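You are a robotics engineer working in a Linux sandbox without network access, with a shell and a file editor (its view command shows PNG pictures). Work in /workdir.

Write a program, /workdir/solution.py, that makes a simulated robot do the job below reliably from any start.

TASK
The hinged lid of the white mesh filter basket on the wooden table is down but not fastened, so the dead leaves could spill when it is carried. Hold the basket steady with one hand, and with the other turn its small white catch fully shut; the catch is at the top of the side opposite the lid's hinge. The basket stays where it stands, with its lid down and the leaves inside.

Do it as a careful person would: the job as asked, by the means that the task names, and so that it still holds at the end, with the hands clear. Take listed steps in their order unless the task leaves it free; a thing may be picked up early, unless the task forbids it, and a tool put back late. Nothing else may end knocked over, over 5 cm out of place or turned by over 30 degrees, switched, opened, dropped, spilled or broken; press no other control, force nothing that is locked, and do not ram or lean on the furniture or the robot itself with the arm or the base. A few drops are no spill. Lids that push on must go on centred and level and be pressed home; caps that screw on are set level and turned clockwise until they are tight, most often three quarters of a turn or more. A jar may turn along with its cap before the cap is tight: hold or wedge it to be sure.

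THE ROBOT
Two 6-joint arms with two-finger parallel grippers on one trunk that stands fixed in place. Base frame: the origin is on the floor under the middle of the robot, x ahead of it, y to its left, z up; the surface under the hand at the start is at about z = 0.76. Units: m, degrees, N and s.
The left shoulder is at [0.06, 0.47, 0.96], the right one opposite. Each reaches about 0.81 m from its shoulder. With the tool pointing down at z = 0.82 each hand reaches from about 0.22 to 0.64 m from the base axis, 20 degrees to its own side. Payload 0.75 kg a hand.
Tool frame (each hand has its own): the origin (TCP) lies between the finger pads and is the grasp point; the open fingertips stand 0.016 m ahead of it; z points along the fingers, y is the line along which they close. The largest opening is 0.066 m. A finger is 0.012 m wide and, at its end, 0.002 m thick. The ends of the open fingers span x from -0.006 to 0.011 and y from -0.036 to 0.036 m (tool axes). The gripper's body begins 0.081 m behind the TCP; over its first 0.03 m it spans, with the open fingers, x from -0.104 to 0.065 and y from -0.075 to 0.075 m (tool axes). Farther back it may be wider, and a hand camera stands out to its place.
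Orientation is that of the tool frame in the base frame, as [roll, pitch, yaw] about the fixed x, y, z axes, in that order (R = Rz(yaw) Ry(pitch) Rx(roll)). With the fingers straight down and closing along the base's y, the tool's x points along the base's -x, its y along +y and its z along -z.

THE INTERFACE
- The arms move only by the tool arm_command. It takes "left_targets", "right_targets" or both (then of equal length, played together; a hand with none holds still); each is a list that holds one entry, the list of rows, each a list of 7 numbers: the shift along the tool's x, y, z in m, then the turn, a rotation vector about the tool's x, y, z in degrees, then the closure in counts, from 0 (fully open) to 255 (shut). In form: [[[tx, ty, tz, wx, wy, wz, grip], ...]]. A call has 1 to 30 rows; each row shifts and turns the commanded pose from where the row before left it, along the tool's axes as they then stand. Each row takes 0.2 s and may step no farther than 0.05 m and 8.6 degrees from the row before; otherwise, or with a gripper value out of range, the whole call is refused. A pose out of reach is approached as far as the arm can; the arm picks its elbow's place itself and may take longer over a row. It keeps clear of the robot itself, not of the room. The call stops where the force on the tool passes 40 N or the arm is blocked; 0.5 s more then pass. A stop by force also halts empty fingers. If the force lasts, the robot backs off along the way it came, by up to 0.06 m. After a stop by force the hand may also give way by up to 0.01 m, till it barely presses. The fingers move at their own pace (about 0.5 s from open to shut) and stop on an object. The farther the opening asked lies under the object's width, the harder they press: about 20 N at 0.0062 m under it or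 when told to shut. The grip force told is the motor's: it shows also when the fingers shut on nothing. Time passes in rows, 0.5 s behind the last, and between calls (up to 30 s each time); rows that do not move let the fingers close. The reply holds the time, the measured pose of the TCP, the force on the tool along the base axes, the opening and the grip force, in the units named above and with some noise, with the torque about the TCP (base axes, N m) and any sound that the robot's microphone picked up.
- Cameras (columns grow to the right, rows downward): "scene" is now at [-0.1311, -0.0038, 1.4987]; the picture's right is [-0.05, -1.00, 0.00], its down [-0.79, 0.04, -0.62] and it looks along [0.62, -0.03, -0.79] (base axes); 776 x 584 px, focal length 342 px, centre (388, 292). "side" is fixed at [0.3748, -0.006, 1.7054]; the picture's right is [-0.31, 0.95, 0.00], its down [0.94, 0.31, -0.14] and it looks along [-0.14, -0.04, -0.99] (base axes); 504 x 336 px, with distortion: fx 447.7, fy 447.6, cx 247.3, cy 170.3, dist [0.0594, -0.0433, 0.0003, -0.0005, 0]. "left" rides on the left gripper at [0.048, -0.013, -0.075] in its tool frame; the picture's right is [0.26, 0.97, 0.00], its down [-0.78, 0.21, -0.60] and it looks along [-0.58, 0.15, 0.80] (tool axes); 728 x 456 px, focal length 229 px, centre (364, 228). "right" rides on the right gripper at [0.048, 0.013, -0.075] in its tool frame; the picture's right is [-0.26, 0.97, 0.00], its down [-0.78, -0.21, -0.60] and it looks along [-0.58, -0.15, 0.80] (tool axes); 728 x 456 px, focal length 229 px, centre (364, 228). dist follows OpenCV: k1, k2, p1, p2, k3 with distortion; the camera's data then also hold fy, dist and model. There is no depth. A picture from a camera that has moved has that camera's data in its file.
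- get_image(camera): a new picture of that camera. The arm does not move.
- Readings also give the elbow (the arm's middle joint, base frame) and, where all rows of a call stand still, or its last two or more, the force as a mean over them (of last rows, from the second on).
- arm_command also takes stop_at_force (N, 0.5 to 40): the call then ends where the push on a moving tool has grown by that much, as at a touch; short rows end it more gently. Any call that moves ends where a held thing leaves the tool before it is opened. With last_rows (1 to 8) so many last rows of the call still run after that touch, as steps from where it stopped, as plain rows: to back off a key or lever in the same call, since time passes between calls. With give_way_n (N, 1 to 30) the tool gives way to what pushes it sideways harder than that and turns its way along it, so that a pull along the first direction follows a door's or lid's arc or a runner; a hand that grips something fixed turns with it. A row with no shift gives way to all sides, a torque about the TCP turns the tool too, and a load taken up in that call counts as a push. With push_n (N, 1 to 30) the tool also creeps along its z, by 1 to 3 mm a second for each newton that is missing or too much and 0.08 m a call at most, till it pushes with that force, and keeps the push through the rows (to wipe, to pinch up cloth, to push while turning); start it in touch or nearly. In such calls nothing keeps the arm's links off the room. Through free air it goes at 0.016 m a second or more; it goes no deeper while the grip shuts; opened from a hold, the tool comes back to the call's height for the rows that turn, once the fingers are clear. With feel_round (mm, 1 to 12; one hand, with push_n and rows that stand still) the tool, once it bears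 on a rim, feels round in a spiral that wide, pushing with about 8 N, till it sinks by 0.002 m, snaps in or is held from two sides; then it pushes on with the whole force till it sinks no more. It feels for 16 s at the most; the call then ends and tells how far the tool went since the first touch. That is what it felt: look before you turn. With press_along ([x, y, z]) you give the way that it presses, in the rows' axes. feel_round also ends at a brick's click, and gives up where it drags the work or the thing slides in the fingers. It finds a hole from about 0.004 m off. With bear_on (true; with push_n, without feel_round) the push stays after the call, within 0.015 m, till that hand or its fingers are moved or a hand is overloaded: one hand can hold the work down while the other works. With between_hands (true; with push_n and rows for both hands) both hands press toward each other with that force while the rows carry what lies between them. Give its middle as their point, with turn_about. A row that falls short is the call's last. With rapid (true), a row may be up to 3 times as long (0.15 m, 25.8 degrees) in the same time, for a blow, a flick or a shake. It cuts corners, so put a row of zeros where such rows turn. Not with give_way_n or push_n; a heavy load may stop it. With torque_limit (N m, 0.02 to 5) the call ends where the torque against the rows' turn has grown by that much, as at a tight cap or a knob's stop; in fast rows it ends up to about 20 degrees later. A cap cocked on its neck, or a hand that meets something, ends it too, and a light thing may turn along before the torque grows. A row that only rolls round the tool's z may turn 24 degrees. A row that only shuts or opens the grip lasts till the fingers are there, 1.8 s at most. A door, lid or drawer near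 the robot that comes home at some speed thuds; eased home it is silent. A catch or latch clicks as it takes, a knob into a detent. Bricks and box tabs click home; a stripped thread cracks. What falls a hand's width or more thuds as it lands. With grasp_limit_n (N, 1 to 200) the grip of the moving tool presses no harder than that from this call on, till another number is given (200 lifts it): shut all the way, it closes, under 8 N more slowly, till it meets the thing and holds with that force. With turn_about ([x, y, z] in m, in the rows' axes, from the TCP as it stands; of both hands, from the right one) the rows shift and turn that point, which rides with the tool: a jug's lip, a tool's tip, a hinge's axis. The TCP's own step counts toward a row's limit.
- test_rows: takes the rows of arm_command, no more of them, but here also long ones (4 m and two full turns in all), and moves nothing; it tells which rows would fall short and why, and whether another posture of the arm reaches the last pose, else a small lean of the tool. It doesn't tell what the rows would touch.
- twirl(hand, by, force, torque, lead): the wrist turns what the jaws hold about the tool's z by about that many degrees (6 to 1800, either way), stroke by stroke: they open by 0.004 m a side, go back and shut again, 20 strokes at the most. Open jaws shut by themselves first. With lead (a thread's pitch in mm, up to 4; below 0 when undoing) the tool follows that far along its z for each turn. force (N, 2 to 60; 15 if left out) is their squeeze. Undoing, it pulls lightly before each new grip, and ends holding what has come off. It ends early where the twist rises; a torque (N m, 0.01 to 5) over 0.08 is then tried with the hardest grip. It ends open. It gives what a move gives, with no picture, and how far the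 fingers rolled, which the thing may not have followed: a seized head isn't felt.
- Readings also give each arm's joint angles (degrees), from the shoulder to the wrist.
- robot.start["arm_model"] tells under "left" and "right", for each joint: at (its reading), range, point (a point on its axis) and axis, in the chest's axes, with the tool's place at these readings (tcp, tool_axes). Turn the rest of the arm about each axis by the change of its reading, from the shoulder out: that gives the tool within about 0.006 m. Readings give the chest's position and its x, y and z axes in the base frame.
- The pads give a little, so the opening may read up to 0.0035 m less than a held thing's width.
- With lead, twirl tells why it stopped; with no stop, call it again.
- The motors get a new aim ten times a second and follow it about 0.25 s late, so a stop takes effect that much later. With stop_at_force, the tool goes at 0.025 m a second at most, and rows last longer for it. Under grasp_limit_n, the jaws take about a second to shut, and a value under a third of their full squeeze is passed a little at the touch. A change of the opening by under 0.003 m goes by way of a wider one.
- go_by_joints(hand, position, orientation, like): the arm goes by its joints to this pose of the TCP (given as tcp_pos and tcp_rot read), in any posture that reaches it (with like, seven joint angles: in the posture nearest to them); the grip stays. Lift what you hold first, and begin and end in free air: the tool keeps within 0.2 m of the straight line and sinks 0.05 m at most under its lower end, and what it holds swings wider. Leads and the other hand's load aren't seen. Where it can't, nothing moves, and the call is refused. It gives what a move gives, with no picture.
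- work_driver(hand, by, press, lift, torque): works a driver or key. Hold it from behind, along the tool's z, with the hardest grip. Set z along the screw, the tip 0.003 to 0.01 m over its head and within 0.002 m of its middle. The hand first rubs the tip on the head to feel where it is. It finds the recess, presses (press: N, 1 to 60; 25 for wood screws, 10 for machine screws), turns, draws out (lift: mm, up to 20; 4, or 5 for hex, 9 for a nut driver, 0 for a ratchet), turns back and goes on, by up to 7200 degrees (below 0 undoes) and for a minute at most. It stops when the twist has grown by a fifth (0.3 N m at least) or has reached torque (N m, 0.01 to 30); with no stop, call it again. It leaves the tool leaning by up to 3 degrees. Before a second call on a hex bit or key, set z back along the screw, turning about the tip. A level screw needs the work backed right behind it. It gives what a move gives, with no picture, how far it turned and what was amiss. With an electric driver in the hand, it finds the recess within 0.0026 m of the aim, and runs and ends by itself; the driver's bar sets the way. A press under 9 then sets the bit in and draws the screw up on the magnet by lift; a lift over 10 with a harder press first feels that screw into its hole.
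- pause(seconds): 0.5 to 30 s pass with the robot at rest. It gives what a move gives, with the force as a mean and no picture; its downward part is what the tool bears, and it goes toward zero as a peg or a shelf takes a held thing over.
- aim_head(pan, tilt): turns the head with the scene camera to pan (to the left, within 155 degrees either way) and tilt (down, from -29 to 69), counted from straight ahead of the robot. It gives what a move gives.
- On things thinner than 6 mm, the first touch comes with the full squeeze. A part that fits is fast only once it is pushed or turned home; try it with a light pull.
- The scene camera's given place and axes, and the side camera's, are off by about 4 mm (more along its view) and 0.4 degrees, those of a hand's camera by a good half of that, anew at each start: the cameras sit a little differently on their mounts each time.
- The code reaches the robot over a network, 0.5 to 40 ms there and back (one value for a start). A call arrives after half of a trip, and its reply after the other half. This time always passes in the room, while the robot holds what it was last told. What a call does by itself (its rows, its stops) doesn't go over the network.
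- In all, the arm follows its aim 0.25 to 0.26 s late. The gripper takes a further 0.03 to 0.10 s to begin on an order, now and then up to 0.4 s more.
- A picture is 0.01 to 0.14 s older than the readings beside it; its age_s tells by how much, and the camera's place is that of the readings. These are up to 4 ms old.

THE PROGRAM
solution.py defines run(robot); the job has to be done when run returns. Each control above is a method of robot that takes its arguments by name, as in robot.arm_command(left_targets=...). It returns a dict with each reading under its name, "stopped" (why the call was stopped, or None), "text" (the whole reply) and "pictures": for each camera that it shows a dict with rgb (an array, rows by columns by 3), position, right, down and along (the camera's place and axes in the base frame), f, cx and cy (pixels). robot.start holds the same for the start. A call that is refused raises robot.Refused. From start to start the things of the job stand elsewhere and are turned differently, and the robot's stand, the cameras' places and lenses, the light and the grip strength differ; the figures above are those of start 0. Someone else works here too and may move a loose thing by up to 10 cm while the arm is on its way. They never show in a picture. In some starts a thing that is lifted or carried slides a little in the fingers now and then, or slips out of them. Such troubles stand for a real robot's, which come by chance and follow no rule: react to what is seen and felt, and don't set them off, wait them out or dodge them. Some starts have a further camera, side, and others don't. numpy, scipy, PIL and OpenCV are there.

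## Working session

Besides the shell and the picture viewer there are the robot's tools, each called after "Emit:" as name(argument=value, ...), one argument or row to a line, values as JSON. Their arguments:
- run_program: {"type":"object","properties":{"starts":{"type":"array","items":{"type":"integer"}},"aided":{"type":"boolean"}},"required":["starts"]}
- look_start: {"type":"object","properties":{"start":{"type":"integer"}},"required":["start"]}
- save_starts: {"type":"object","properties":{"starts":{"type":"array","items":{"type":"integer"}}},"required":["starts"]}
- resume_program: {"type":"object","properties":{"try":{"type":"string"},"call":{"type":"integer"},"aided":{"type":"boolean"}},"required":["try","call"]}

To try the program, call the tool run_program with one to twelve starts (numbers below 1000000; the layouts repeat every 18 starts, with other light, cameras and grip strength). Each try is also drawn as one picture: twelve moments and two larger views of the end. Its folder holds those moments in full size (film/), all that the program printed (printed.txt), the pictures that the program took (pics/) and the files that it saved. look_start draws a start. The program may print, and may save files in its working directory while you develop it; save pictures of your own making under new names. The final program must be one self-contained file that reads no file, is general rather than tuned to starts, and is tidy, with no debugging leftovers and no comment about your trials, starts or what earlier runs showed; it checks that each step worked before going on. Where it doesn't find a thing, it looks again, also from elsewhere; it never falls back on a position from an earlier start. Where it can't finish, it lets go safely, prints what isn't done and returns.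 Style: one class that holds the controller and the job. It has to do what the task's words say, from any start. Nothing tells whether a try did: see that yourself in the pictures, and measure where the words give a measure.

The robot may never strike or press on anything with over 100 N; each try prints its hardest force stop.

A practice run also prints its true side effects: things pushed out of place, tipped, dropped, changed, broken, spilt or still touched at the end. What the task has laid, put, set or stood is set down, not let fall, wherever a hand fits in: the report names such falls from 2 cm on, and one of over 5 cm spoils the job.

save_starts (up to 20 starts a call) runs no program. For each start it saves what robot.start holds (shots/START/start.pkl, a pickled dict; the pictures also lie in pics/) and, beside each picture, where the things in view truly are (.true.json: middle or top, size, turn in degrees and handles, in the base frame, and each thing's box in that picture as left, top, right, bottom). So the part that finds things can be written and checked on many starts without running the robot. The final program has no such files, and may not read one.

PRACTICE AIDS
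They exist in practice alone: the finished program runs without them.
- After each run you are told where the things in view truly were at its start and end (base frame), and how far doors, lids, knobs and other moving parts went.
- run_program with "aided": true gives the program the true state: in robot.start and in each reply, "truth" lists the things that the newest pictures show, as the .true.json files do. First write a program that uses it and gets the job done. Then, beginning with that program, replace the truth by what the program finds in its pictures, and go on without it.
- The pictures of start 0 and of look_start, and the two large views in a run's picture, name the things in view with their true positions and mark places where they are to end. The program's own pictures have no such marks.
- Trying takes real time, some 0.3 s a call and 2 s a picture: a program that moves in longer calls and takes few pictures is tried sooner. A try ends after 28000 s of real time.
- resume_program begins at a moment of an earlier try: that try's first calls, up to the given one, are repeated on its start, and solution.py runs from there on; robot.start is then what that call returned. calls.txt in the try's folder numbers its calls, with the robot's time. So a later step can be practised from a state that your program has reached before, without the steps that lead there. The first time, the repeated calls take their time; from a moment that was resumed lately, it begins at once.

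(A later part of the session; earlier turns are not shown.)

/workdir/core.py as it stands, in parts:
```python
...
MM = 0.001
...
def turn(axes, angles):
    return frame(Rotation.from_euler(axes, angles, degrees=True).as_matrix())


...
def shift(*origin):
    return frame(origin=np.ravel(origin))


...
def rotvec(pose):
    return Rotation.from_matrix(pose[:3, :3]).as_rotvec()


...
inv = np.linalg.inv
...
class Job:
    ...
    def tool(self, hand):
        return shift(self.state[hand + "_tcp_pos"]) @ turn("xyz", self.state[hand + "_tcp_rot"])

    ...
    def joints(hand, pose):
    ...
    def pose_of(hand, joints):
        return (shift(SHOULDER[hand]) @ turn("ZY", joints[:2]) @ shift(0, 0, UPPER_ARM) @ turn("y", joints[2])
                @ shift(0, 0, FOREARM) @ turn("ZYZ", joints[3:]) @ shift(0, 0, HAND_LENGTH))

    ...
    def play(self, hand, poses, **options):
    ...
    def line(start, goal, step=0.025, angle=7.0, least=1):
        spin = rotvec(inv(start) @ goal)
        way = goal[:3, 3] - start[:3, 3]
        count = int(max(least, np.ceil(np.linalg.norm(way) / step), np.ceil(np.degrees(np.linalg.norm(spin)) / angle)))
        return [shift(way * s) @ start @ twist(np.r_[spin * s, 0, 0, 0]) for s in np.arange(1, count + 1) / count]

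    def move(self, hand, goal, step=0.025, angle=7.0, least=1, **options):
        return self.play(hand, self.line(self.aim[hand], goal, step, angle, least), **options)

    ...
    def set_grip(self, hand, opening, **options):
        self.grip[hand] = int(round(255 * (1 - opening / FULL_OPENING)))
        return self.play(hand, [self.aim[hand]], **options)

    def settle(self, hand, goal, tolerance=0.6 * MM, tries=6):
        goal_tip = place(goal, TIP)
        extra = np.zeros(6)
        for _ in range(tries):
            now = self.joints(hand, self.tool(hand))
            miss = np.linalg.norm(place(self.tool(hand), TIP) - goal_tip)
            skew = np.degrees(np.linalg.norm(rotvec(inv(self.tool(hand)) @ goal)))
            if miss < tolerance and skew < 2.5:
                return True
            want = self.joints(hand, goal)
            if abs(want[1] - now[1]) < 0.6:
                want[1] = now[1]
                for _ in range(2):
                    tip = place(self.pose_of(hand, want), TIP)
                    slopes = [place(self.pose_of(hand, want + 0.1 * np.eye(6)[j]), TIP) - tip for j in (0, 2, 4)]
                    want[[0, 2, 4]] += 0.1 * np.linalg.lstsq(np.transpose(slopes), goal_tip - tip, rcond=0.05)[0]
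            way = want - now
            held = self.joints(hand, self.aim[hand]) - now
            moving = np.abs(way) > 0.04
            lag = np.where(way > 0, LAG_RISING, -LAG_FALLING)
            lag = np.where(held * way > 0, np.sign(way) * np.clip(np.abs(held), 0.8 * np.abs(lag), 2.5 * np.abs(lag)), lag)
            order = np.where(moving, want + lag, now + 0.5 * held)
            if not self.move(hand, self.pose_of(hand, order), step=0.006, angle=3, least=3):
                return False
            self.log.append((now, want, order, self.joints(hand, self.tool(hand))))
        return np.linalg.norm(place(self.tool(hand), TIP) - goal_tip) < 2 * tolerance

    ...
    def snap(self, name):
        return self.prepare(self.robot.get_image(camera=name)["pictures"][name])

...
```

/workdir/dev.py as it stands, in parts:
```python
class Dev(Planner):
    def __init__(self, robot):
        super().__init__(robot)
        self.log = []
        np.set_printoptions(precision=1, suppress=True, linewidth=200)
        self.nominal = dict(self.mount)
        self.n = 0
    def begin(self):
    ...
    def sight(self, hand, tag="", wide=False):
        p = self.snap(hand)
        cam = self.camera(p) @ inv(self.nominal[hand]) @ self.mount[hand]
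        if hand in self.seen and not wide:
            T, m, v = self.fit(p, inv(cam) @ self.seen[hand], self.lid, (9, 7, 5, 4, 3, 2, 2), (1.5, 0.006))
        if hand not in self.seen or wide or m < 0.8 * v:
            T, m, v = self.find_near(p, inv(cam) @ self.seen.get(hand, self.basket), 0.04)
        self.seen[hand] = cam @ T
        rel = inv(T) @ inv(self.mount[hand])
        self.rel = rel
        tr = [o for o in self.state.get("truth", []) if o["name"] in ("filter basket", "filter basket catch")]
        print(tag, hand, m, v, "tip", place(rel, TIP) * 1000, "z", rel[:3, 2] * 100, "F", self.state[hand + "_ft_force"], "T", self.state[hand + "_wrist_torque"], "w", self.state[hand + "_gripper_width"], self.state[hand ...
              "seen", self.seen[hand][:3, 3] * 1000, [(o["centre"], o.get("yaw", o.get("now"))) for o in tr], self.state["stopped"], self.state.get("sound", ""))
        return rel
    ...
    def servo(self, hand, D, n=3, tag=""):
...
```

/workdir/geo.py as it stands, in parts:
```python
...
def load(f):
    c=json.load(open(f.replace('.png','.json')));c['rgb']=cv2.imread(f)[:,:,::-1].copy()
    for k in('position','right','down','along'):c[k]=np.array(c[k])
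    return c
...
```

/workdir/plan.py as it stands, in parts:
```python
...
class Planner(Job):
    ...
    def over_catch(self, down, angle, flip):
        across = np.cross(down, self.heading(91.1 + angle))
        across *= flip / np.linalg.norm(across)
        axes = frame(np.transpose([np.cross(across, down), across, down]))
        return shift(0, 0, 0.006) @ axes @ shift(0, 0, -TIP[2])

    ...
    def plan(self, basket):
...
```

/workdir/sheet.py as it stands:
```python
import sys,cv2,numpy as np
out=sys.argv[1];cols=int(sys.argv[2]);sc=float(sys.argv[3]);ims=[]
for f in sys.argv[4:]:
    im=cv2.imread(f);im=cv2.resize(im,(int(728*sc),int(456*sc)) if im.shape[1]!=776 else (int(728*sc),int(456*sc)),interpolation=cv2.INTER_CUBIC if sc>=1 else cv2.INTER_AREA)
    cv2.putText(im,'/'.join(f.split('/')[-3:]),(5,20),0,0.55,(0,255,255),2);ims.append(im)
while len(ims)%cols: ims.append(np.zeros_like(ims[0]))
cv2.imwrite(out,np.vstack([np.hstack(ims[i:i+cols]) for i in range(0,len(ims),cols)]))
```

Emit:
run_program(
  starts=[0],
  aided=true,
)

```text
start 0: the program ran to its end; ended at 96 s after 100 calls; force stops 0; side effects: basket is still touched; basket lid is still touched; picture: runs/006_start0/film.png
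truly, at the start (base frame, m): filter basket middle [0.363, -0.034, 0.839], turned 82.0 degrees; filter basket catch middle [0.366, 0.051, 0.921], turned to 0.0 degrees (shut 90.0, open 0.0); filter basket lid middle [0.361, -0.035, 0.91], turned to -0.0 degrees (shut 0.0, open 120.0); dead leaf middle [0.324, -0.063, 0.771], turned 122.0 degrees; dead leaf middle [0.389, -0.062, 0.771], turned 72.0 degrees; dead leaf middle [0.424, -0.07, 0.771], turned 102.0 degrees; dead leaf middle [0.312, 0.002, 0.771], turned 32.0 degrees; dead leaf middle [0.401, 0.002, 0.771], turned 94.0 degrees; dead leaf middle [0.435, -0.003, 0.771], turned 67.0 degrees; large o-ring middle [0.36, 0.43, 0.762], turned 90.0 degrees; rear right guide roller middle [0.587, -0.367, 0.788], turned to -0.0 degrees (shut 0.0, open 360.0); spray bottle trigger middle [0.403, 0.586, 0.985], turned to -0.0 degrees (shut 0.0, open 20.0); power switch middle [0.649, 0.372, 0.841], turned to -14.0 degrees (shut -14.0, open 14.0); control box middle [0.59, 0.45, 0.843], turned 90.0 degrees; small o-ring middle [0.42, 0.51, 0.762], turned 90.0 degrees
truly, at the end (base frame, m): filter basket middle [0.362, -0.035, 0.839], turned 82.0 degrees; filter basket catch middle [0.367, 0.046, 0.922], turned to 90.0 degrees (shut 90.0, open 0.0); filter basket lid middle [0.359, -0.036, 0.911], turned to 0.2 degrees (shut 0.0, open 120.0); dead leaf middle [0.422, -0.07, 0.771], turned 102.0 degrees; dead leaf middle [0.388, -0.062, 0.772], turned 72.0 degrees; dead leaf middle [0.322, -0.063, 0.772], turned 122.0 degrees; dead leaf middle [0.4, 0.002, 0.772], turned 94.0 degrees; dead leaf middle [0.434, -0.003, 0.772], turned 67.0 degrees; dead leaf middle [0.311, 0.002, 0.772], turned 32.0 degrees; rear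 right guide roller middle [0.587, -0.367, 0.788], turned to -0.0 degrees (shut 0.0, open 360.0); rear right wheel middle [0.672, -0.366, 0.835], turned to -0.0 degrees (shut 0.0, open 360.0); small pebble middle [0.691, 0.2, 0.764], turned 90.0 degrees; large o-ring middle [0.36, 0.43, 0.762], turned 90.0 degrees
truly, parts that move: filter basket catch turns from 90 (shut) to 0 (open) degrees: 0 at the start, 0 to 90 on the way, 90 at the end; filter basket lid turns from 0 (shut) to 120 (open) degrees: -0 at the start, -0 to 0.3 on the way, 0.2 at the end; rear right guide roller turns from 0 (shut) to 360 (open) degrees: -0 at the start, -0 to -0 on the way, -0 at the end; spray bottle trigger turns from 0 (shut) to 20 (open) degrees: -0 at the start, -0 to -0 on the way, -0 at the end; power switch turns from -14 (shut) to 14 (open) degrees: -14 at the start, -14 to -14 on the way, -14 at the end; right hood latch turns from 90 (shut) to 0 (open) degrees: 0 at the start, 0 to 0 on the way, 0 at the end; cleaner hood turns from 0 (shut) to 100 (open) degrees: 80 at the start, 80 to 80 on the way, 80 at the end; rear right wheel turns from 0 (shut) to 360 (open) degrees: -0 at the start, -0 to -0 on the way, -0 at the end
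8, 7.5, -0.8] T [0.12, -0.12, -0.05] w 0.0025 20.0 seen [363.6  37.9 919.9] [([0.362, -0.035, 0.839], 82.0), ([0.366, 0.047, 0.921], 39.2)] None 
[]
roll4 left 144 157 tip [-4.1  3.3  7.1] z [ -4.6  -3.1 -99.8] F [-0.2, -0.2, 1.3] T [0.31, 0.22, -0.04] w 0.0025 20.0 seen [363.9  37.8 920.1] [([0.362, -0.035, 0.839], 82.0), ([0.366, 0.047, 0.922], 49.0)] None 
[]
roll5 left 145 163 tip [-4.4  2.4  6.6] z [ -4.3  -3.7 -99.8] F [5.5, -8.0, 4.2] T [0.33, 0.3, -0.04] w 0.0025 19.8 seen [364.   37.5 920.4] [([0.362, -0.035, 0.839], 82.0), ([0.367, 0.047, 0.922], 59.2)] None 
[]
roll6 left 156 180 tip [-4.7  1.6  6.6] z [ -4.4  -3.8 -99.8] F [5.2, -8.9, 4.3] T [0.33, 0.27, -0.01] w 0.0025 19.8 seen [363.9  37.8 920.3] [([0.362, -0.035, 0.839], 82.0), ([0.367, 0.047, 0.921], 69.2)] None 
[]
roll7 left 155 180 tip [-4.9  0.8  6.6] z [ -4.3  -3.5 -99.8] F [-7.3, 9.7, -0.6] T [-0.28, -0.33, -0.06] w 0.0025 19.8 seen [363.3  38.  920.2] [([0.362, -0.035, 0.839], 82.0), ([0.367, 0.047, 0.921], 78.7)] None 
[]
roll8 left 166 180 tip [-5.  -0.   6.6] z [ -4.3  -3.5 -99.8] F [1.0, -3.4, 0.7] T [0.09, 0.21, 0.01] w 0.0025 20.3 seen [363.4  38.  920.4] [([0.361, -0.034, 0.839], 82.0), ([0.367, 0.047, 0.921], 88.9)] None 
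[]
roll9 left 171 192 tip [-4.9 -0.3  6.5] z [ -4.4  -3.6 -99.8] F [2.3, -4.5, 1.9] T [0.13, 0.11, -0.24] w 0.0036 19.7 seen [363.2  37.9 920.4] [([0.361, -0.035, 0.839], 82.0), ([0.367, 0.046, 0.921], 90.0)] None 
[]
open left 173 189 tip [-4.2 -0.6  6.4] z [ -4.3  -3.5 -99.8] F [-3.7, 4.4, -2.7] T [-0.3, -0.23, -0.02] w 0.0116 0.0 seen [363.4  38.1 920.5] [([0.361, -0.035, 0.839], 82.0), ([0.367, 0.046, 0.922], 90.0)] None 
up left 189 209 tip [-2.7  0.3 25.5] z [ -3.2  -2.5 -99.9] F [-5.1, 6.9, -7.7] T [-0.31, -0.25, -0.09] w 0.0116 0.0 seen [364.7  37.4 920.9] [([0.361, -0.035, 0.839], 82.0), ([0.367, 0.046, 0.922], 90.0)] None 
up left 185 208 tip [-2.8  0.  26.2] z [ -3.6  -2.6 -99.9] F [-2.4, 4.4, -5.7] T [-0.05, 0.01, 0.01] w 0.066 0.0 seen [364.8  37.6 920.8] [([0.361, -0.035, 0.839], 82.0), ([0.367, 0.046, 0.922], 90.0)] None 
up left 228 234 tip [-2.9 -0.2 54.9] z [ -3.5  -2.9 -99.9] F [-5.2, 7.2, -7.9] T [-0.33, -0.23, 0.02] w 0.066 0.1 seen [366.6  37.  921.3] [([0.361, -0.035, 0.839], 82.0), ([0.367, 0.046, 0.922], 90.0)] None 
end right 147 208 tip [-159.1  -35.7  -13. ] z [ 56.7  -0.2 -82.4] F [-1.6, 0.4, 1.0] T [-0.17, -0.02, -0.06] w 0.0157 19.7 seen [380.5  50.1 926.4] [([0.361, -0.035, 0.839], 82.0), ([0.367, 0.046, 0.922], 90.0)] None
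```

```bash
cd /workdir && cut -c1-330 runs/006_start0/printed.txt; ls runs/006_start0/pics | grep png | tr '\n' ' '; tail -30 runs/006_start0/calls.txt | cut -c1-200
```

```text
scene 490 493 [360.5  48.7 916.5]
(3, 0, 1, array([-54.5,  43.3,  55.5,   0. ,  78.2, -47.6])) (1, 0, -1, array([35.5, 27.3, 93. , 40.4, 43.8, 12.6]))
hover servo0 ok=True n=2 err=[-0.2  0.5  0. ] right 265 276 tip [-175.7  -27.7   50.5] z [ 54.7   4.4 -83.6] F [3.2, 2.7, 3.3] T [-0.03, -0.22, -0.14] w 0.0659 0.0 seen [381.2  54.1 925.9] [([0.363, -0.034, 0.839], 82.0), ([0.366, 0.051, 0.921], 0.0)] None 
above servo0 ok=True n=6 err=[-0.4 -0.7  0.2] right 222 239 tip [-160.6  -35.4   13.1] z [ 57.2   0.  -82. ] F [-7.7, -5.0, -4.0] T [0.17, -0.22, -0.23] w 0.0441 0.0 seen [381.5  52.7 925.5] [([0.363, -0.034, 0.839], 82.0), ([0.366, 0.051, 0.921], 0.0)] None 
at servo0 ok=True n=6 err=[-0.1  0.5  0.5] right 170 204 tip [-159.2  -35.   -11.7] z [ 57.8  -0.  -81.6] F [-1.0, -0.1, 1.1] T [-0.13, 0.24, 0.29] w 0.0441 0.0 seen [382.1  51.4 924.7] [([0.363, -0.034, 0.839], 82.0), ([0.366, 0.051, 0.921], 0.0)] None 
at servo1 ok=True n=4 err=[-0.   0.5 -0. ] right 167 219 tip [-160.7  -35.6  -12. ] z [ 57.5  -0.1 -81.8] F [6.4, 4.6, 2.7] T [-0.16, 0.24, 0.29] w 0.0441 0.0 seen [382.3  51.3 924.7] [([0.363, -0.034, 0.839], 82.0), ([0.366, 0.051, 0.921], 0.0)] None 
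close0.03 right 153 205 tip [-160.9  -35.8  -13. ] z [ 57.7  -0.3 -81.7] F [7.5, 5.0, 2.2] T [-0.13, 0.24, 0.25] w 0.03 0.0 seen [382.1  51.4 924.7] [([0.363, -0.034, 0.839], 82.0), ([0.366, 0.051, 0.921], 0.0)] None 
close0.024 right 148 214 tip [-161.8  -35.9  -14. ] z [ 57.2  -0.6 -82. ] F [2.1, 0.0, -0.1] T [0.08, 0.01, -0.03] w 0.0239 0.0 seen [382.1  51.4 925. ] [([0.363, -0.034, 0.839], 82.0), ([0.366, 0.051, 0.921], 0.0)] None 
close0.018 right 151 225 tip [-159.6  -35.7  -13.5] z [ 57.4  -0.1 -81.9] F [5.4, 2.8, 2.5] T [-0.09, 0.18, 0.23] w 0.018 0.4 seen [382.7  49.8 924.8] [([0.363, -0.036, 0.839], 82.0), ([0.366, 0.049, 0.921], -0.0)] None 
close0 right 147 213 tip [-158.9  -35.6  -13.1] z [ 57.7  -0.2 -81.7] F [0.0, 1.2, 1.9] T [-0.25, 0.06, 0.0] w 0.0157 20.0 seen [382.8  49.5 924.6] [([0.363, -0.036, 0.839], 82.0), ([0.367, 0.049, 0.921], 0.0)] None 
hover servo0 ok=True n=2 err=[-0.3 -0.1  0.2] left 221 236 tip [ 9.8  8.5 65.7] z [ -2.3   2.6 -99.9] F [-11.6, 14.8, -9.0] T [-0.28, -0.38, -0.03] w 0.0662 0.0 seen [368.1  36.6 918. ] [([0.363, -0.036, 0.839], 82.0), ([0.367, 0.049, 0.921], 0.0)] None 
above servo0 ok=False n=6 err=[ 0.5 -1.5  3.5] left 132 156 tip [-1.7  0.2 24.2] z [ -5.   -4.2 -99.8] F [-12.9, 18.4, -4.9] T [-0.41, -0.14, -0.03] w 0.0119 0.1 seen [365.5  37.5 918.1] [([0.363, -0.036, 0.839], 82.0), ([0.366, 0.049, 0.921], 0.0)] None 
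above servo1 ok=True n=4 err=[-0.1 -0.3  0.3] left 127 187 tip [ 0.3  3.4 20.8] z [ -4.1  -2.8 -99.9] F [1.8, -4.1, 4.9] T [0.41, 0.12, 0.03] w 0.0119 0.0 seen [365.1  37.2 918.7] [([0.363, -0.036, 0.839], 82.0), ([0.366, 0.049, 0.921], 0.0)] None 
at servo0 ok=True n=6 err=[-0.3  0.4  0.6] left 115 193 tip [0.5 3.1 6.4] z [ -4.4  -3.6 -99.8] F [-10.7, 16.4, -5.1] T [-0.3, -0.36, -0.03] w 0.0119 0.1 seen [363.8  37.3 919. ] [([0.363, -0.036, 0.839], 82.0), ([0.366, 0.049, 0.921], 0.0)] None 
at servo1 ok=False n=6 err=[-1.1  1.2  0.4] left 117 194 tip [1.2 5.1 6.4] z [ -3.8  -2.9 -99.9] F [-10.1, 15.6, -5.7] T [-0.4, -0.13, -0.04] w 0.0119 0.1 seen [364.   37.1 919.5] [([0.363, -0.036, 0.839], 82.0), ([0.366, 0.049, 0.921], 0.0)] None 
shut left 147 205 tip [-0.2  5.   6.6] z [ -4.2  -3.1 -99.9] F [-3.3, 5.4, -0.1] T [-0.1, 0.12, 0.0] w 0.0025 19.8 seen [363.7  37.8 919.6] [([0.363, -0.035, 0.839], 82.0), ([0.366, 0.049, 0.921], -0.0)] None 
roll0 left 152 214 tip [-1.1  5.1  7.1] z [ -4.   -3.  -99.9] F [-6.8, 10.2, 0.2] T [-0.1, -0.16, -0.07] w 0.0025 19.9 seen [363.7  37.8 919.3] [([0.363, -0.035, 0.839], 82.0), ([0.366, 0.049, 0.921], 9.1)] None 
[]
roll1 left 133 188 tip [-1.8  4.6  6.7] z [ -4.4  -3.1 -99.9] F [-7.0, 8.7, -0.7] T [0.02, -0.1, -0.04] w 0.0025 20.2 seen [363.7  37.9 919.6] [([0.363, -0.035, 0.839], 82.0), ([0.366, 0.048, 0.921], 18.9)] None 
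[]
roll2 left 137 167 tip [-2.7  4.3  6.8] z [ -4.4  -3.2 -99.9] F [-6.6, 7.8, 0.4] T [0.06, -0.12, -0.04] w 0.0025 20.3 seen [363.5  37.7 919.9] [([0.363, -0.035, 0.839], 82.0), ([0.366, 0.048, 0.921], 29.1)] None 
[]
roll3 left 148 174 tip [-3.4  3.7  6.8] z [ -4.4  -3.1 -99.9] F [-5.8, 7.5, -0.8] T [0.12, -0.12, -0.05] w 0.0025 20.0 seen [363.6  37.9 919.9] [([0.362, -0.035, 0.839], 82.0), ([0.366, 0.047, 0.921], 39.2)] None 
[]
roll4 left 144 157 tip [-4.1  3.3  7.1] z [ -4.6  -3.1 -99.8] F [-0.2, -0.2, 1.3] T [0.31, 0.22, -0.04] w 0.0025 20.0 seen [363.9  37.8 920.1] [([0.362, -0.035, 0.839], 82.0), ([0.366, 0.047, 0.922], 49.0)] None 
[]
roll5 left 145 163 tip [-4.4  2.4  6.6] z [ -4.3  -3.7 -99.8] F [5.5, -8.0, 4.2] T [0.33, 0.3, -0.04] w 0.0025 19.8 seen [364.   37.5 920.4] [([0.362, -0.035, 0.839], 82.0), ([0.367, 0.047, 0.922], 59.2)] None 
[]
roll6 left 156 180 tip [-4.7  1.6  6.6] z [ -4.4  -3.8 -99.8] F [5.2, -8.9, 4.3] T [0.33, 0.27, -0.01] w 0.0025 19.8 seen [363.9  37.8 920.3] [([0.362, -0.035, 0.839], 82.0), ([0.367, 0.047, 0.921], 69.2)] None 
[]
roll7 left 155 180 tip [-4.9  0.8  6.6] z [ -4.3  -3.5 -99.8] F [-7.3, 9.7, -0.6] T [-0.28, -0.33, -0.06] w 0.0025 19.8 seen [363.3  38.  920.2] [([0.362, -0.035, 0.839], 82.0), ([0.367, 0.047, 0.921], 78.7)] None 
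[]
roll8 left 166 180 tip [-5.  -0.   6.6] z [ -4.3  -3.5 -99.8] F [1.0, -3.4, 0.7] T [0.09, 0.21, 0.01] w 0.0025 20.3 seen [363.4  38.  920.4] [([0.361, -0.034, 0.839], 82.0), ([0.367, 0.047, 0.921], 88.9)] None 
[]
roll9 left 171 192 tip [-4.9 -0.3  6.5] z [ -4.4  -3.6 -99.8] F [2.3, -4.5, 1.9] T [0.13, 0.11, -0.24] w 0.0036 19.7 seen [363.2  37.9 920.4] [([0.361, -0.035, 0.839], 82.0), ([0.367, 0.046, 0.921], 90.0)] None 
[]
open left 173 189 tip [-4.2 -0.6  6.4] z [ -4.3  -3.5 -99.8] F [-3.7, 4.4, -2.7] T [-0.3, -0.23, -0.02] w 0.0116 0.0 seen [363.4  38.1 920.5] [([0.361, -0.035, 0.839], 82.0), ([0.367, 0.046, 0.922], 90.0)] None 
up left 189 209 tip [-2.7  0.3 25.5] z [ -3.2  -2.5 -99.9] F [-5.1, 6.9, -7.7] T [-0.31, -0.25, -0.09] w 0.0116 0.0 seen [364.7  37.4 920.9] [([0.361, -0.035, 0.839], 82.0), ([0.367, 0.046, 0.922], 90.0)] None 
up left 185 208 tip [-2.8  0.  26.2] z [ -3.6  -2.6 -99.9] F [-2.4, 4.4, -5.7] T [-0.05, 0.01, 0.01] w 0.066 0.0 seen [364.8  37.6 920.8] [([0.361, -0.035, 0.839], 82.0), ([0.367, 0.046, 0.922], 90.0)] None 
up left 228 234 tip [-2.9 -0.2 54.9] z [ -3.5  -2.9 -99.9] F [-5.2, 7.2, -7.9] T [-0.33, -0.23, 0.02] w 0.066 0.1 seen [366.6  37.  921.3] [([0.361, -0.035, 0.839], 82.0), ([0.367, 0.046, 0.922], 90.0)] None 
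end right 147 208 tip [-159.1  -35.7  -13. ] z [ 56.7  -0.2 -82.4] F [-1.6, 0.4, 1.0] T [-0.17, -0.02, -0.06] w 0.0157 19.7 seen [380.5  50.1 926.4] [([0.361, -0.035, 0.839], 82.0), ([0.367, 0.046, 0.922], 90.0)] None 
000_left.png 000_right.png 000_scene.png 000_side.png 003_scene.png 008_right.png 019_right.png 027_right.png 033_right.png 035_right.png 037_right.png 040_right.png 042_right.png 043_scene.png 047_left.png 058_left.png 064_left.png 072_left.png 081_left.png 083_left.png 085_left.png 087_left.png 090_left.png 092_left.png 094_left.png 096_left.png 098_left.png 101_left.png 103_left.png 105_left.png 107_left.png 109_left.png 112_left.png 114_left.png 115_right.png 71 77.5 s get_image
72 79.2 s arm_command
73 79.2 s get_image
74 80.8 s arm_command
75 80.9 s get_image
76 82.5 s arm_command
77 82.5 s get_image
78 83.6 s arm_command
79 83.7 s get_image
80 84.7 s arm_command
81 84.7 s get_image
82 85.8 s arm_command
83 85.8 s get_image
84 86.9 s arm_command
85 86.9 s get_image
86 87.9 s arm_command
87 88.0 s get_image
88 89.0 s arm_command
89 89.1 s get_image
90 90.2 s arm_command
91 90.2 s get_image
92 91.3 s arm_command
93 91.3 s get_image
94 92.8 s arm_command
95 92.8 s get_image
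96 94.1 s arm_command
97 94.1 s get_image
98 95.4 s arm_command
99 95.5 s get_image
100 95.6 s get_image
```

View /workdir/runs/006_start0/film.png

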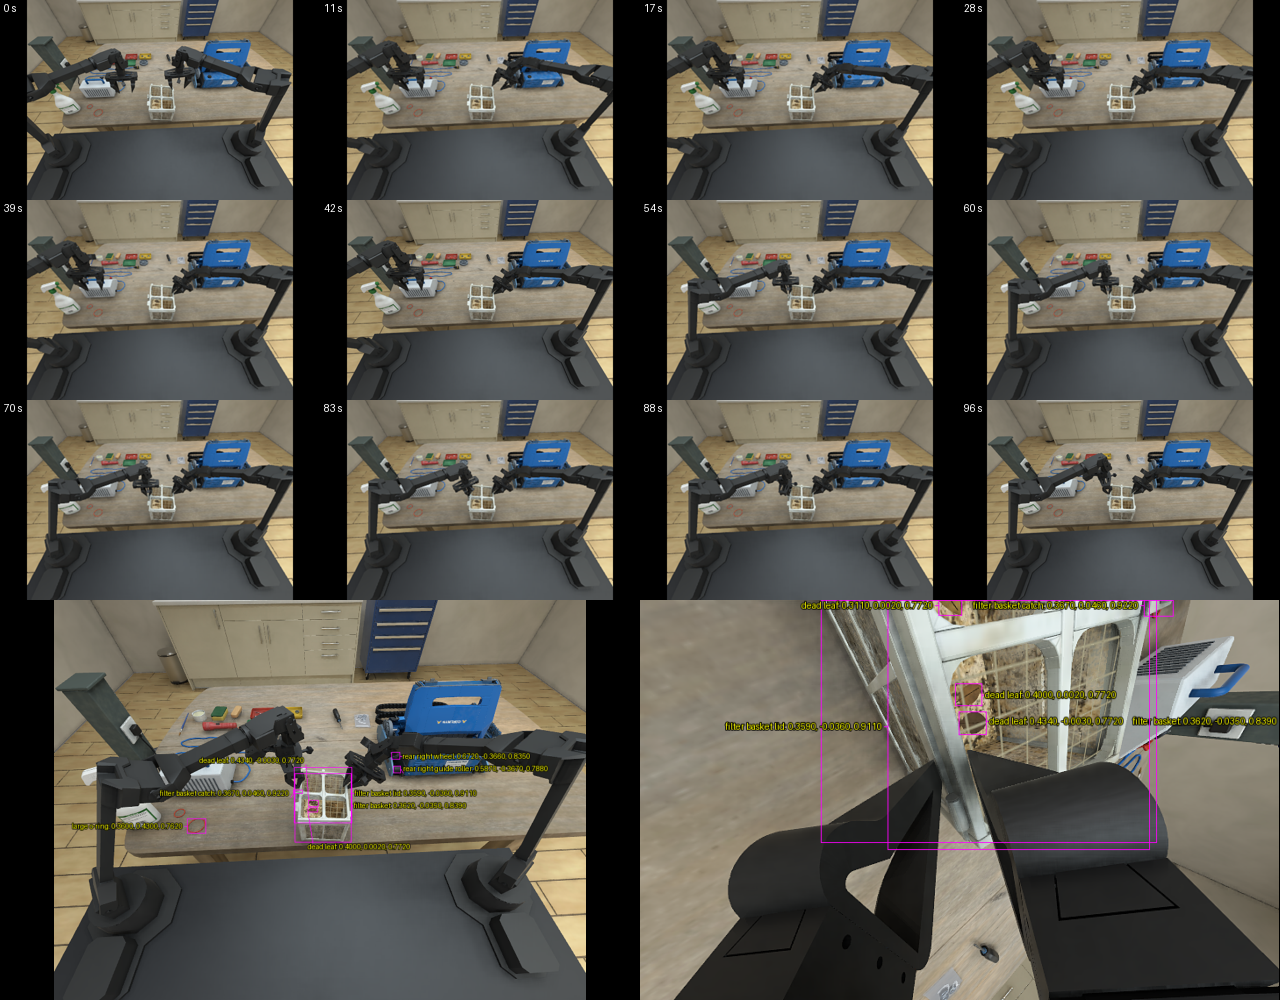

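```bash
cd /workdir && P=runs/006_start0/pics; python3 sheet.py v/a.png 2 1.0 $P/047_left.png $P/058_left.png $P/081_left.png $P/094_left.png $P/107_left.png $P/109_left.png $P/112_left.png $P/114_left.png
```

```text
(no output)
```

View /workdir/v/a.png

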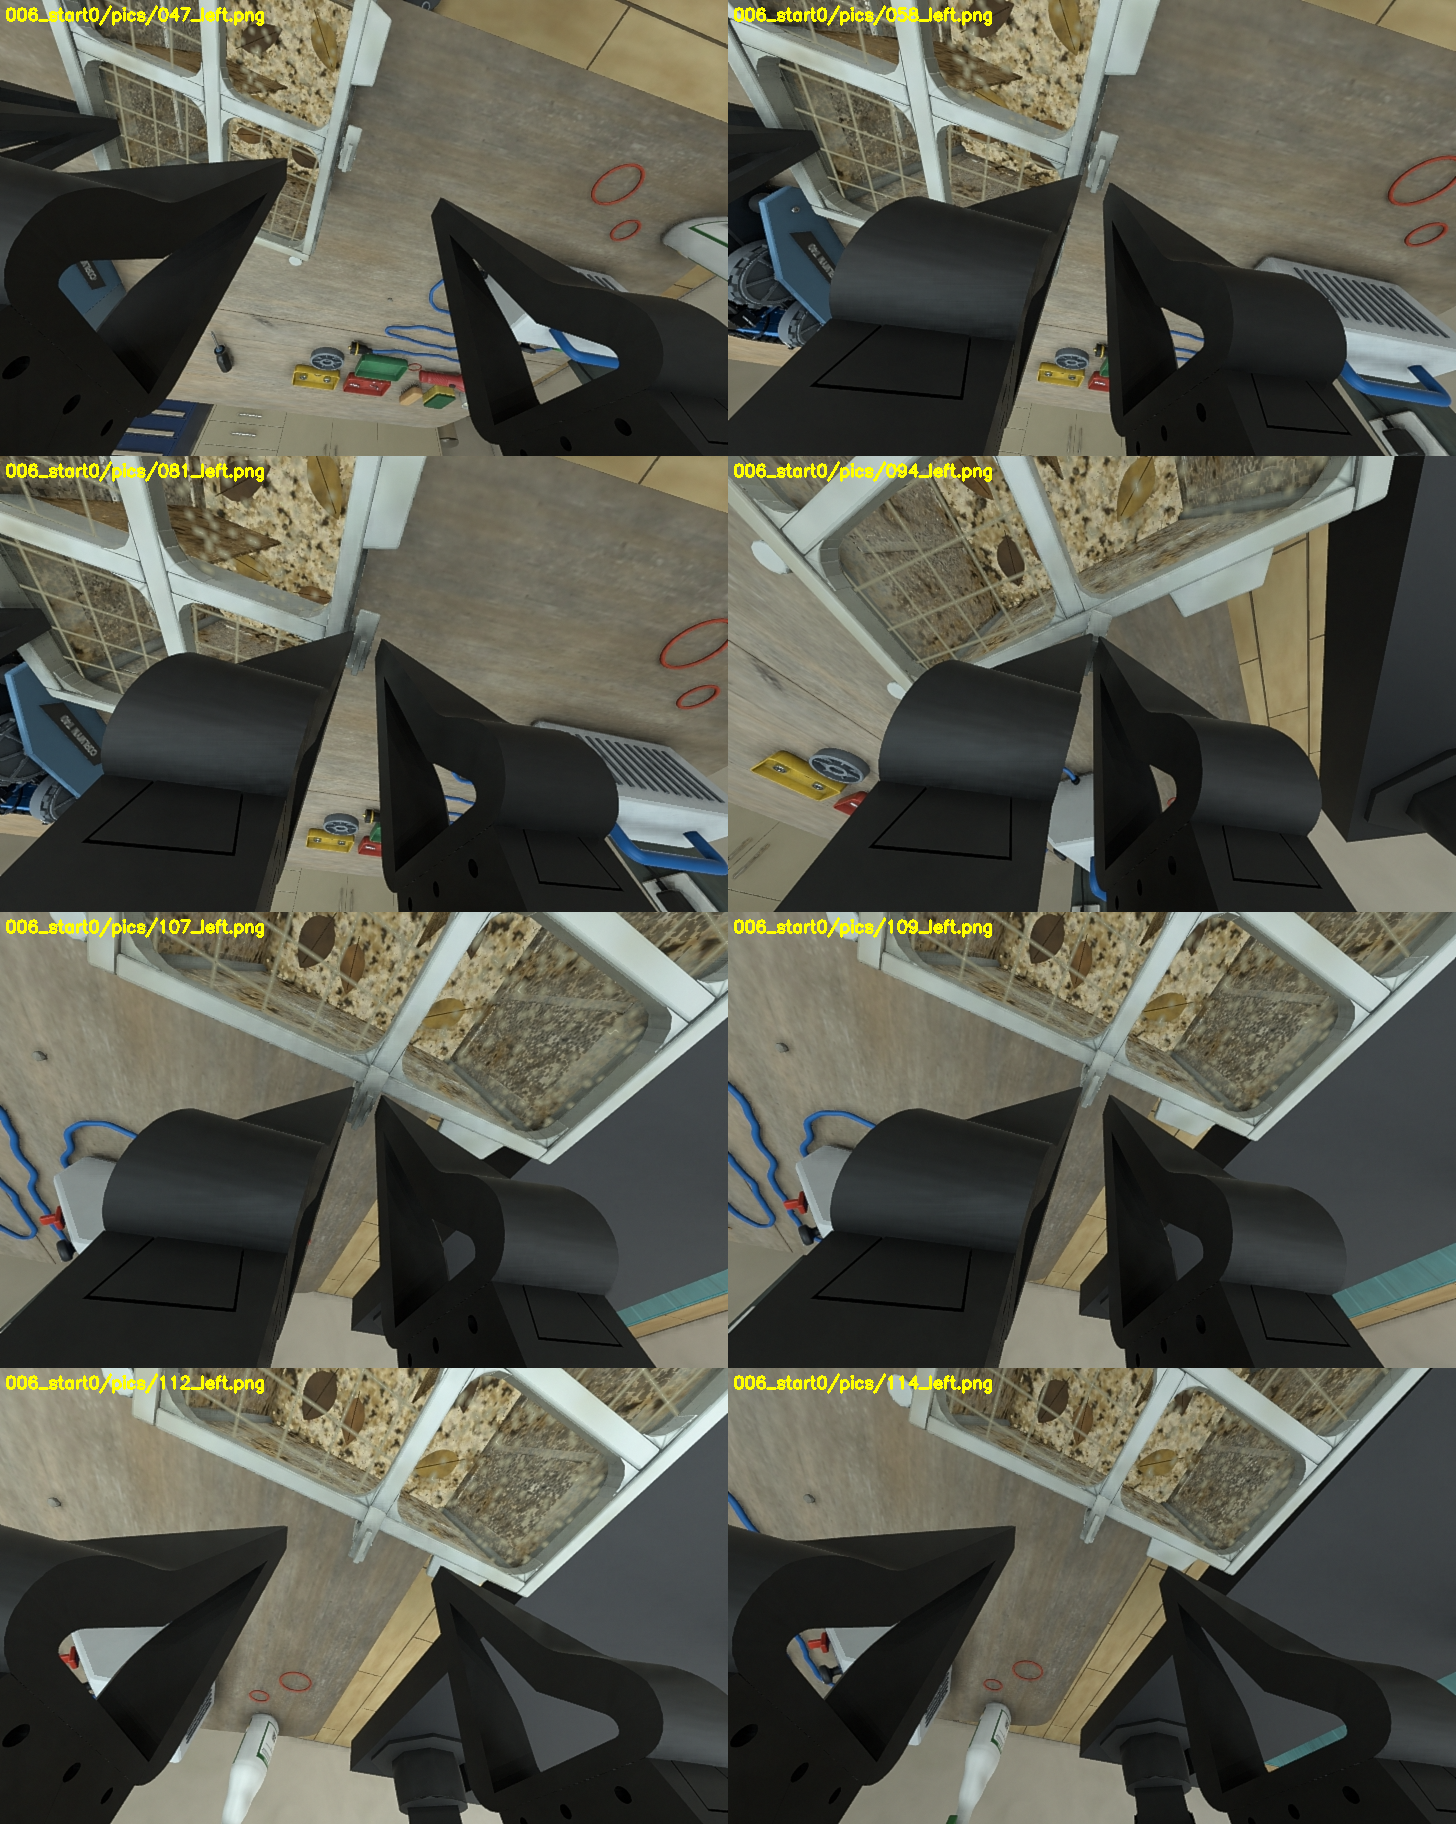

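```bash
cd /workdir && python3 - <<'E'
import pickle,numpy as np
np.set_printoptions(precision=2,suppress=True,linewidth=220,formatter={'float':lambda x:'%5.2f'%x})
L=pickle.load(open('runs/006_start0/log.pkl','rb'))
for now,want,order,after in L:
    print('way',want-now,'ord-after',order-after,'err',after-want)
E
```

```text
way [-0.12  0.74 -0.52  0.22 -0.49 -0.05] ord-after [-0.16  0.62 -0.23  0.30 -0.59 -0.08] err [ 0.04  0.12 -0.28 -0.09  0.10  0.00]
way [-0.08  0.00  0.10  0.09  0.18 -0.00] ord-after [-0.14  0.27  0.27 -0.01  0.13  0.08] err [-0.01  0.04  0.01  0.26  0.02 -0.11]
way [ 0.31  0.65  0.44 -0.21 -0.60  0.09] ord-after [ 0.26  0.83 -0.09 -0.73  0.05  0.50] err [ 0.04 -0.18  0.54  0.53 -0.55 -0.41]
way [ 0.07  0.00 -0.23 -0.53  0.02  0.41] ord-after [ 0.27  0.38 -0.40 -0.39 -0.26  0.54] err [-0.00  0.04  0.12  0.14  0.26 -0.29]
way [-0.02  0.00 -0.19 -0.14 -0.15  0.29] ord-after [ 0.07  0.16 -0.18 -0.21 -0.51  0.03] err [ 0.09  0.03 -0.22 -0.04  0.25  0.22]
way [-0.10  0.00  0.17  0.04 -0.16 -0.22] ord-after [-0.21  0.12  0.24 -0.11 -0.19  0.05] err [ 0.09 -0.04  0.04  0.21 -0.31 -0.15]
way [-0.07  0.00  0.02 -0.21  0.20  0.15] ord-after [-0.15 -0.01 -0.03 -0.25  0.01  0.35] err [-0.06  0.06  0.13  0.14  0.14 -0.27]
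way [ 0.02  0.00 -0.24 -0.14  0.04  0.27] ord-after [-0.05  0.00 -0.12  0.10 -0.32 -0.18] err [-0.04 -0.01 -0.16 -0.34  0.44  0.43]
way [-0.01  2.22  2.19  3.21 -3.45 -4.24] ord-after [ 0.03  0.65  0.29 -0.58 -0.37  0.39] err [-0.05 -0.09 -0.01  0.67  0.05 -0.57]
way [ 0.11  0.00  0.17 -0.67 -0.33  0.57] ord-after [ 0.19  0.27  0.43 -0.47 -0.48  0.55] err [-0.09  0.06 -0.13  0.22  0.11 -0.30]
way [ 0.05  0.00  0.04 -0.22  0.06  0.30] ord-after [ 0.12  0.14  0.20 -0.34  0.16  0.16] err [ 0.07 -0.01 -0.02  0.09 -0.01  0.09]
way [-0.06  0.00  0.04 -0.09 -0.02 -0.09] ord-after [-0.14  0.12  0.01 -0.14 -0.09 -0.27] err [ 0.02 -0.05  0.05 -0.11  0.19  0.17]
way [ 0.01  0.00  0.03  0.11 -0.34 -0.17] ord-after [-0.06  0.04  0.05  0.07 -0.54 -0.10] err [-0.02  0.02 -0.08  0.03  0.38 -0.15]
way [ 0.01  0.00  0.05 -0.03 -0.33  0.15] ord-after [-0.06 -0.01  0.34 -0.00 -0.62  0.14] err [ 0.02  0.03 -0.11  0.07  0.12 -0.04]
way [-0.19  0.00 -0.02 -0.42  0.30  0.34] ord-after [-0.19  0.00  0.12 -0.35  0.18  0.06] err [ 0.09 -0.01  0.07  0.27 -0.03  0.08]
way [-0.09  0.00 -0.06 -0.27  0.02 -0.08] ord-after [-0.18 -0.01 -0.36 -0.27 -0.22 -0.07] err [-0.00  0.01  0.01  0.02  0.30 -0.03]
way [-0.00  0.00 -0.02 -0.02 -0.28  0.03] ord-after [-0.08 -0.02 -0.08 -0.08 -0.57 -0.10] err [-0.01  0.02 -0.08 -0.03  0.35  0.03]
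way [-0.00  0.00  0.05  0.03 -0.29 -0.03] ord-after [-0.10  0.01  0.18 -0.27 -0.26  0.15] err [ 0.06 -0.02  0.10  0.20 -0.24 -0.16]
way [-0.14  0.00  0.57  0.09 -1.43 -0.18] ord-after [-0.08 -0.13  0.64 -0.01 -0.47 -0.30] err [-0.06  0.35 -0.36  0.10 -0.03  0.11]
way [ 0.06  0.00 -0.24 -0.10  0.64 -0.11] ord-after [ 0.18  0.07 -0.55 -0.16  0.32 -0.15] err [-0.06 -0.14  0.20  0.08 -0.17 -0.10]
way [-0.24  0.00  1.42  0.07 -1.48  0.21] ord-after [-0.13  0.24  0.59  0.02 -0.56  0.35] err [-0.11 -0.01  0.02  0.06  0.06 -0.14]
way [ 0.11  0.00 -0.00 -0.06 -0.09  0.14] ord-after [ 0.18  0.09  0.26 -0.17 -0.23  0.13] err [-0.06  0.02  0.04  0.07 -0.27  0.12]
way [ 0.06  0.00 -0.08 -0.07  0.31 -0.12] ord-after [ 0.07  0.01  0.06 -0.14 -0.19 -0.22] err [ 0.11  0.04 -0.41 -0.03  0.34  0.12]
way [-0.11  0.00  0.33  0.03 -0.26 -0.12] ord-after [-0.18 -0.02  0.59 -0.06 -0.24  0.01] err [ 0.06  0.03 -0.36 -0.03  0.05 -0.23]
way [-0.06  0.00  0.32  0.03 -0.00  0.23] ord-after [-0.11 -0.00  0.50 -0.04 -0.07  0.16] err [-0.06 -0.01  0.09 -0.02 -0.04 -0.08]
way [ 0.06  0.00 -0.08  0.02  0.03  0.08] ord-after [ 0.20 -0.01  0.30 -0.12 -0.41  0.13] err [-0.08  0.01 -0.65  0.07  0.35  0.03]
way [-0.10  0.00  0.56 -0.09  0.36  0.16] ord-after [-0.11 -0.07  0.18 -0.21  0.13  0.16] err [-0.01  0.07  0.12  0.09  0.02 -0.04]
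way [ 0.01  0.00 -0.24 -0.09  0.11  0.04] ord-after [-0.05 -0.02 -0.26 -0.23 -0.03 -0.04] err [-0.01 -0.02 -0.09  0.02  0.16  0.09]
way [ 0.01  0.00  0.12 -0.02 -0.19 -0.09] ord-after [-0.03 -0.00  0.39 -0.05 -0.27 -0.19] err [-0.00 -0.00 -0.11 -0.05  0.11  0.11]
way [ 0.00  0.00  0.12  0.05 -0.12 -0.11] ord-after [-0.01 -0.03  0.49  0.15 -0.35 -0.29] err [-0.01  0.03 -0.10 -0.05  0.08  0.10]
way [-0.08  0.00  2.89  0.31 -3.61 -0.36] ord-after [-0.16 -0.05  0.49  0.21 -0.49 -0.36] err [ 0.06  0.03  0.00 -0.06  0.14  0.11]
way [-0.06  0.00 -0.06  0.06 -0.07 -0.11] ord-after [-0.12 -0.05 -0.39 -0.01 -0.24 -0.11] err [-0.04  0.02  0.04  0.22 -0.24 -0.14]
way [ 0.04  0.00 -0.08 -0.22  0.29  0.14] ord-after [-0.02 -0.03 -0.02 -0.30 -0.00  0.26] err [-0.08  0.00 -0.37  0.22  0.15 -0.16]
way [ 0.08  0.00  0.37 -0.22 -0.15  0.16] ord-after [ 0.03 -0.09  0.39 -0.00 -0.07  0.16] err [ 0.09  0.08 -0.11 -0.25 -0.09  0.09]
way [-0.09  0.00 -0.03  0.25  0.25 -0.09] ord-after [-0.18 -0.03  0.13  0.06  0.27  0.01] err [ 0.06 -0.02  0.09  0.04 -0.12 -0.11]
way [-0.06  0.00 -0.06 -0.04  0.08  0.11] ord-after [-0.15 -0.03 -0.19 -0.17 -0.06  0.09] err [-0.03  0.02 -0.16  0.07  0.33 -0.01]
way [-0.07  0.00  0.04 -0.09  0.02  0.03] ord-after [-0.15 -0.06  0.10 -0.27  0.23  0.02] err [ 0.01  0.04  0.18  0.09 -0.28 -0.00]
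way [-0.01  0.00 -0.25 -0.09  0.36  0.00] ord-after [-0.13  0.01 -0.41 -0.22  0.02 -0.06] err [ 0.06 -0.04  0.06 -0.03  0.21  0.07]
way [-0.05  0.00  0.01  0.03 -0.29 -0.07] ord-after [-0.16  0.01 -0.10 -0.14 -0.32 -0.13] err [ 0.03 -0.01 -0.11  0.00  0.12  0.05]
way [-0.03  0.00  0.13 -0.00 -0.13 -0.05] ord-after [-0.04  0.02  0.36 -0.04 -0.06 -0.17] err [-0.00 -0.01 -0.08 -0.02 -0.26  0.04]
way [ 0.00  0.00  0.10  0.02  0.23 -0.04] ord-after [-0.08 -0.03 -0.04  0.04  0.37 -0.11] err [ 0.05  0.04  0.40 -0.09 -0.22  0.07]
way [-0.05  0.00 -0.48  0.09  0.30 -0.07] ord-after [-0.09 -0.08 -0.07  0.14 -0.32 -0.13] err [-0.00  0.06 -0.21 -0.06  0.68  0.01]
```

```bash
cd /workdir && python3 - <<'E'
s=open('core.py').read()
s=s.replace("""            if not self.move(hand, self.pose_of(hand, order), step=0.006, angle=3, least=3):
""","""            order = self.pose_of(hand, order)
            if not self.play(hand, self.line(self.aim[hand], order, 0.006, 3, 2) + [order] * 4):
""").replace("self.log.append((now, want, order, ","self.log.append((now, want, self.joints(hand, order), ")
open('core.py','w').write(s)
s=open('dev.py').read()
s=s.replace("        self.rel = rel\n","""        self.rel = rel
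        self.rec.append(dict(tag=tag, hand=hand, T=T, mount=self.mount[hand], width=self.state[hand + "_gripper_width"], pic={k: p[k] for k in ("rgb", "f", "cx", "cy")}, truth=self.state.get("truth")))
""").replace("        self.log = []\n","        self.log = []\n        self.rec = []\n")
s=s.replace('''"z", rel[:3, 2] * 100, "F", self.state[hand + "_ft_force"], "T", self.state[hand + "_wrist_torque"], ''','''"yaw %.1f" % (np.degrees(np.arctan2(rel[1,1],rel[0,1]))%180), "Tz %.2f" % (self.tool(hand)[:3,2]@self.state[hand + "_wrist_torque"]), ''')
open('dev.py','w').write(s)
E
cat > e6.py <<'E'
def run(robot):
    J=Dev(robot);J.begin()
    _,gap,turning,holding=J.plan(J.basket)
    t,down,flip=turning[2];h,H=holding[2]
    print(turning[3],holding[3])
    C=J.over_catch(down,0,flip)
    J.servo(h,shift(0,0,.06)@H@shift(0,0,-.02),1,'hover')
    J.servo(t,shift(0,0,.04)@C@shift(0,0,-.03),1,'hover')
    J.snap('scene')
    J.set_grip(h,0.044)
    J.servo(h,shift(0,0,.03)@H,1,'above')
    J.servo(h,H,2,'at')
    J.set_grip(h,0.03)
    J.set_grip(h,0,grasp_limit_n=12);J.sight(h,'closed')
    J.set_grip(t,0.03)
    J.servo(t,C@shift(0,0,-.025),1,'look')
    for a,b in((0,40),(40,70),(70,82),(82,102)):
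        C=J.over_catch(down,a,flip)
        J.set_grip(t,0.012)
        J.servo(t,C@shift(0,0,-.012),1,'above')
        J.servo(t,C,1,'at')
        J.set_grip(t,0);J.sight(t,'shut')
        roll=np.degrees(rotvec(inv(C)@J.over_catch(down,b,flip))[2])
        J.move(t,J.aim[t]@turn('z',roll),angle=5);J.sight(t,'roll%d'%b)
        print([l for l in J.state['text'].split('\n') if 'sound' in l or 'click' in l])
        J.set_grip(t,0.012)
        J.settle(t,J.seen[t]@J.over_catch(down,b,flip)@shift(0,0,-.025),2*MM,2)
        J.set_grip(t,0.03);J.sight(t,'look')
    J.sight(h,'end')
    J.move(t,shift(0,0,.04)@J.aim[t]@shift(0,0,-.03));J.sight(t,'look')
    J.set_grip(h,0.044);J.sight(h,'open')
    J.move(h,shift(0,0,.07)@J.aim[h]);J.sight(h,'up')
    import pickle;pickle.dump(J.log,open('log.pkl','wb'));pickle.dump(J.rec,open('rec.pkl','wb'))
E
cat core.py plan.py dev.py e6.py > solution.py
```

```text
(no output)
```

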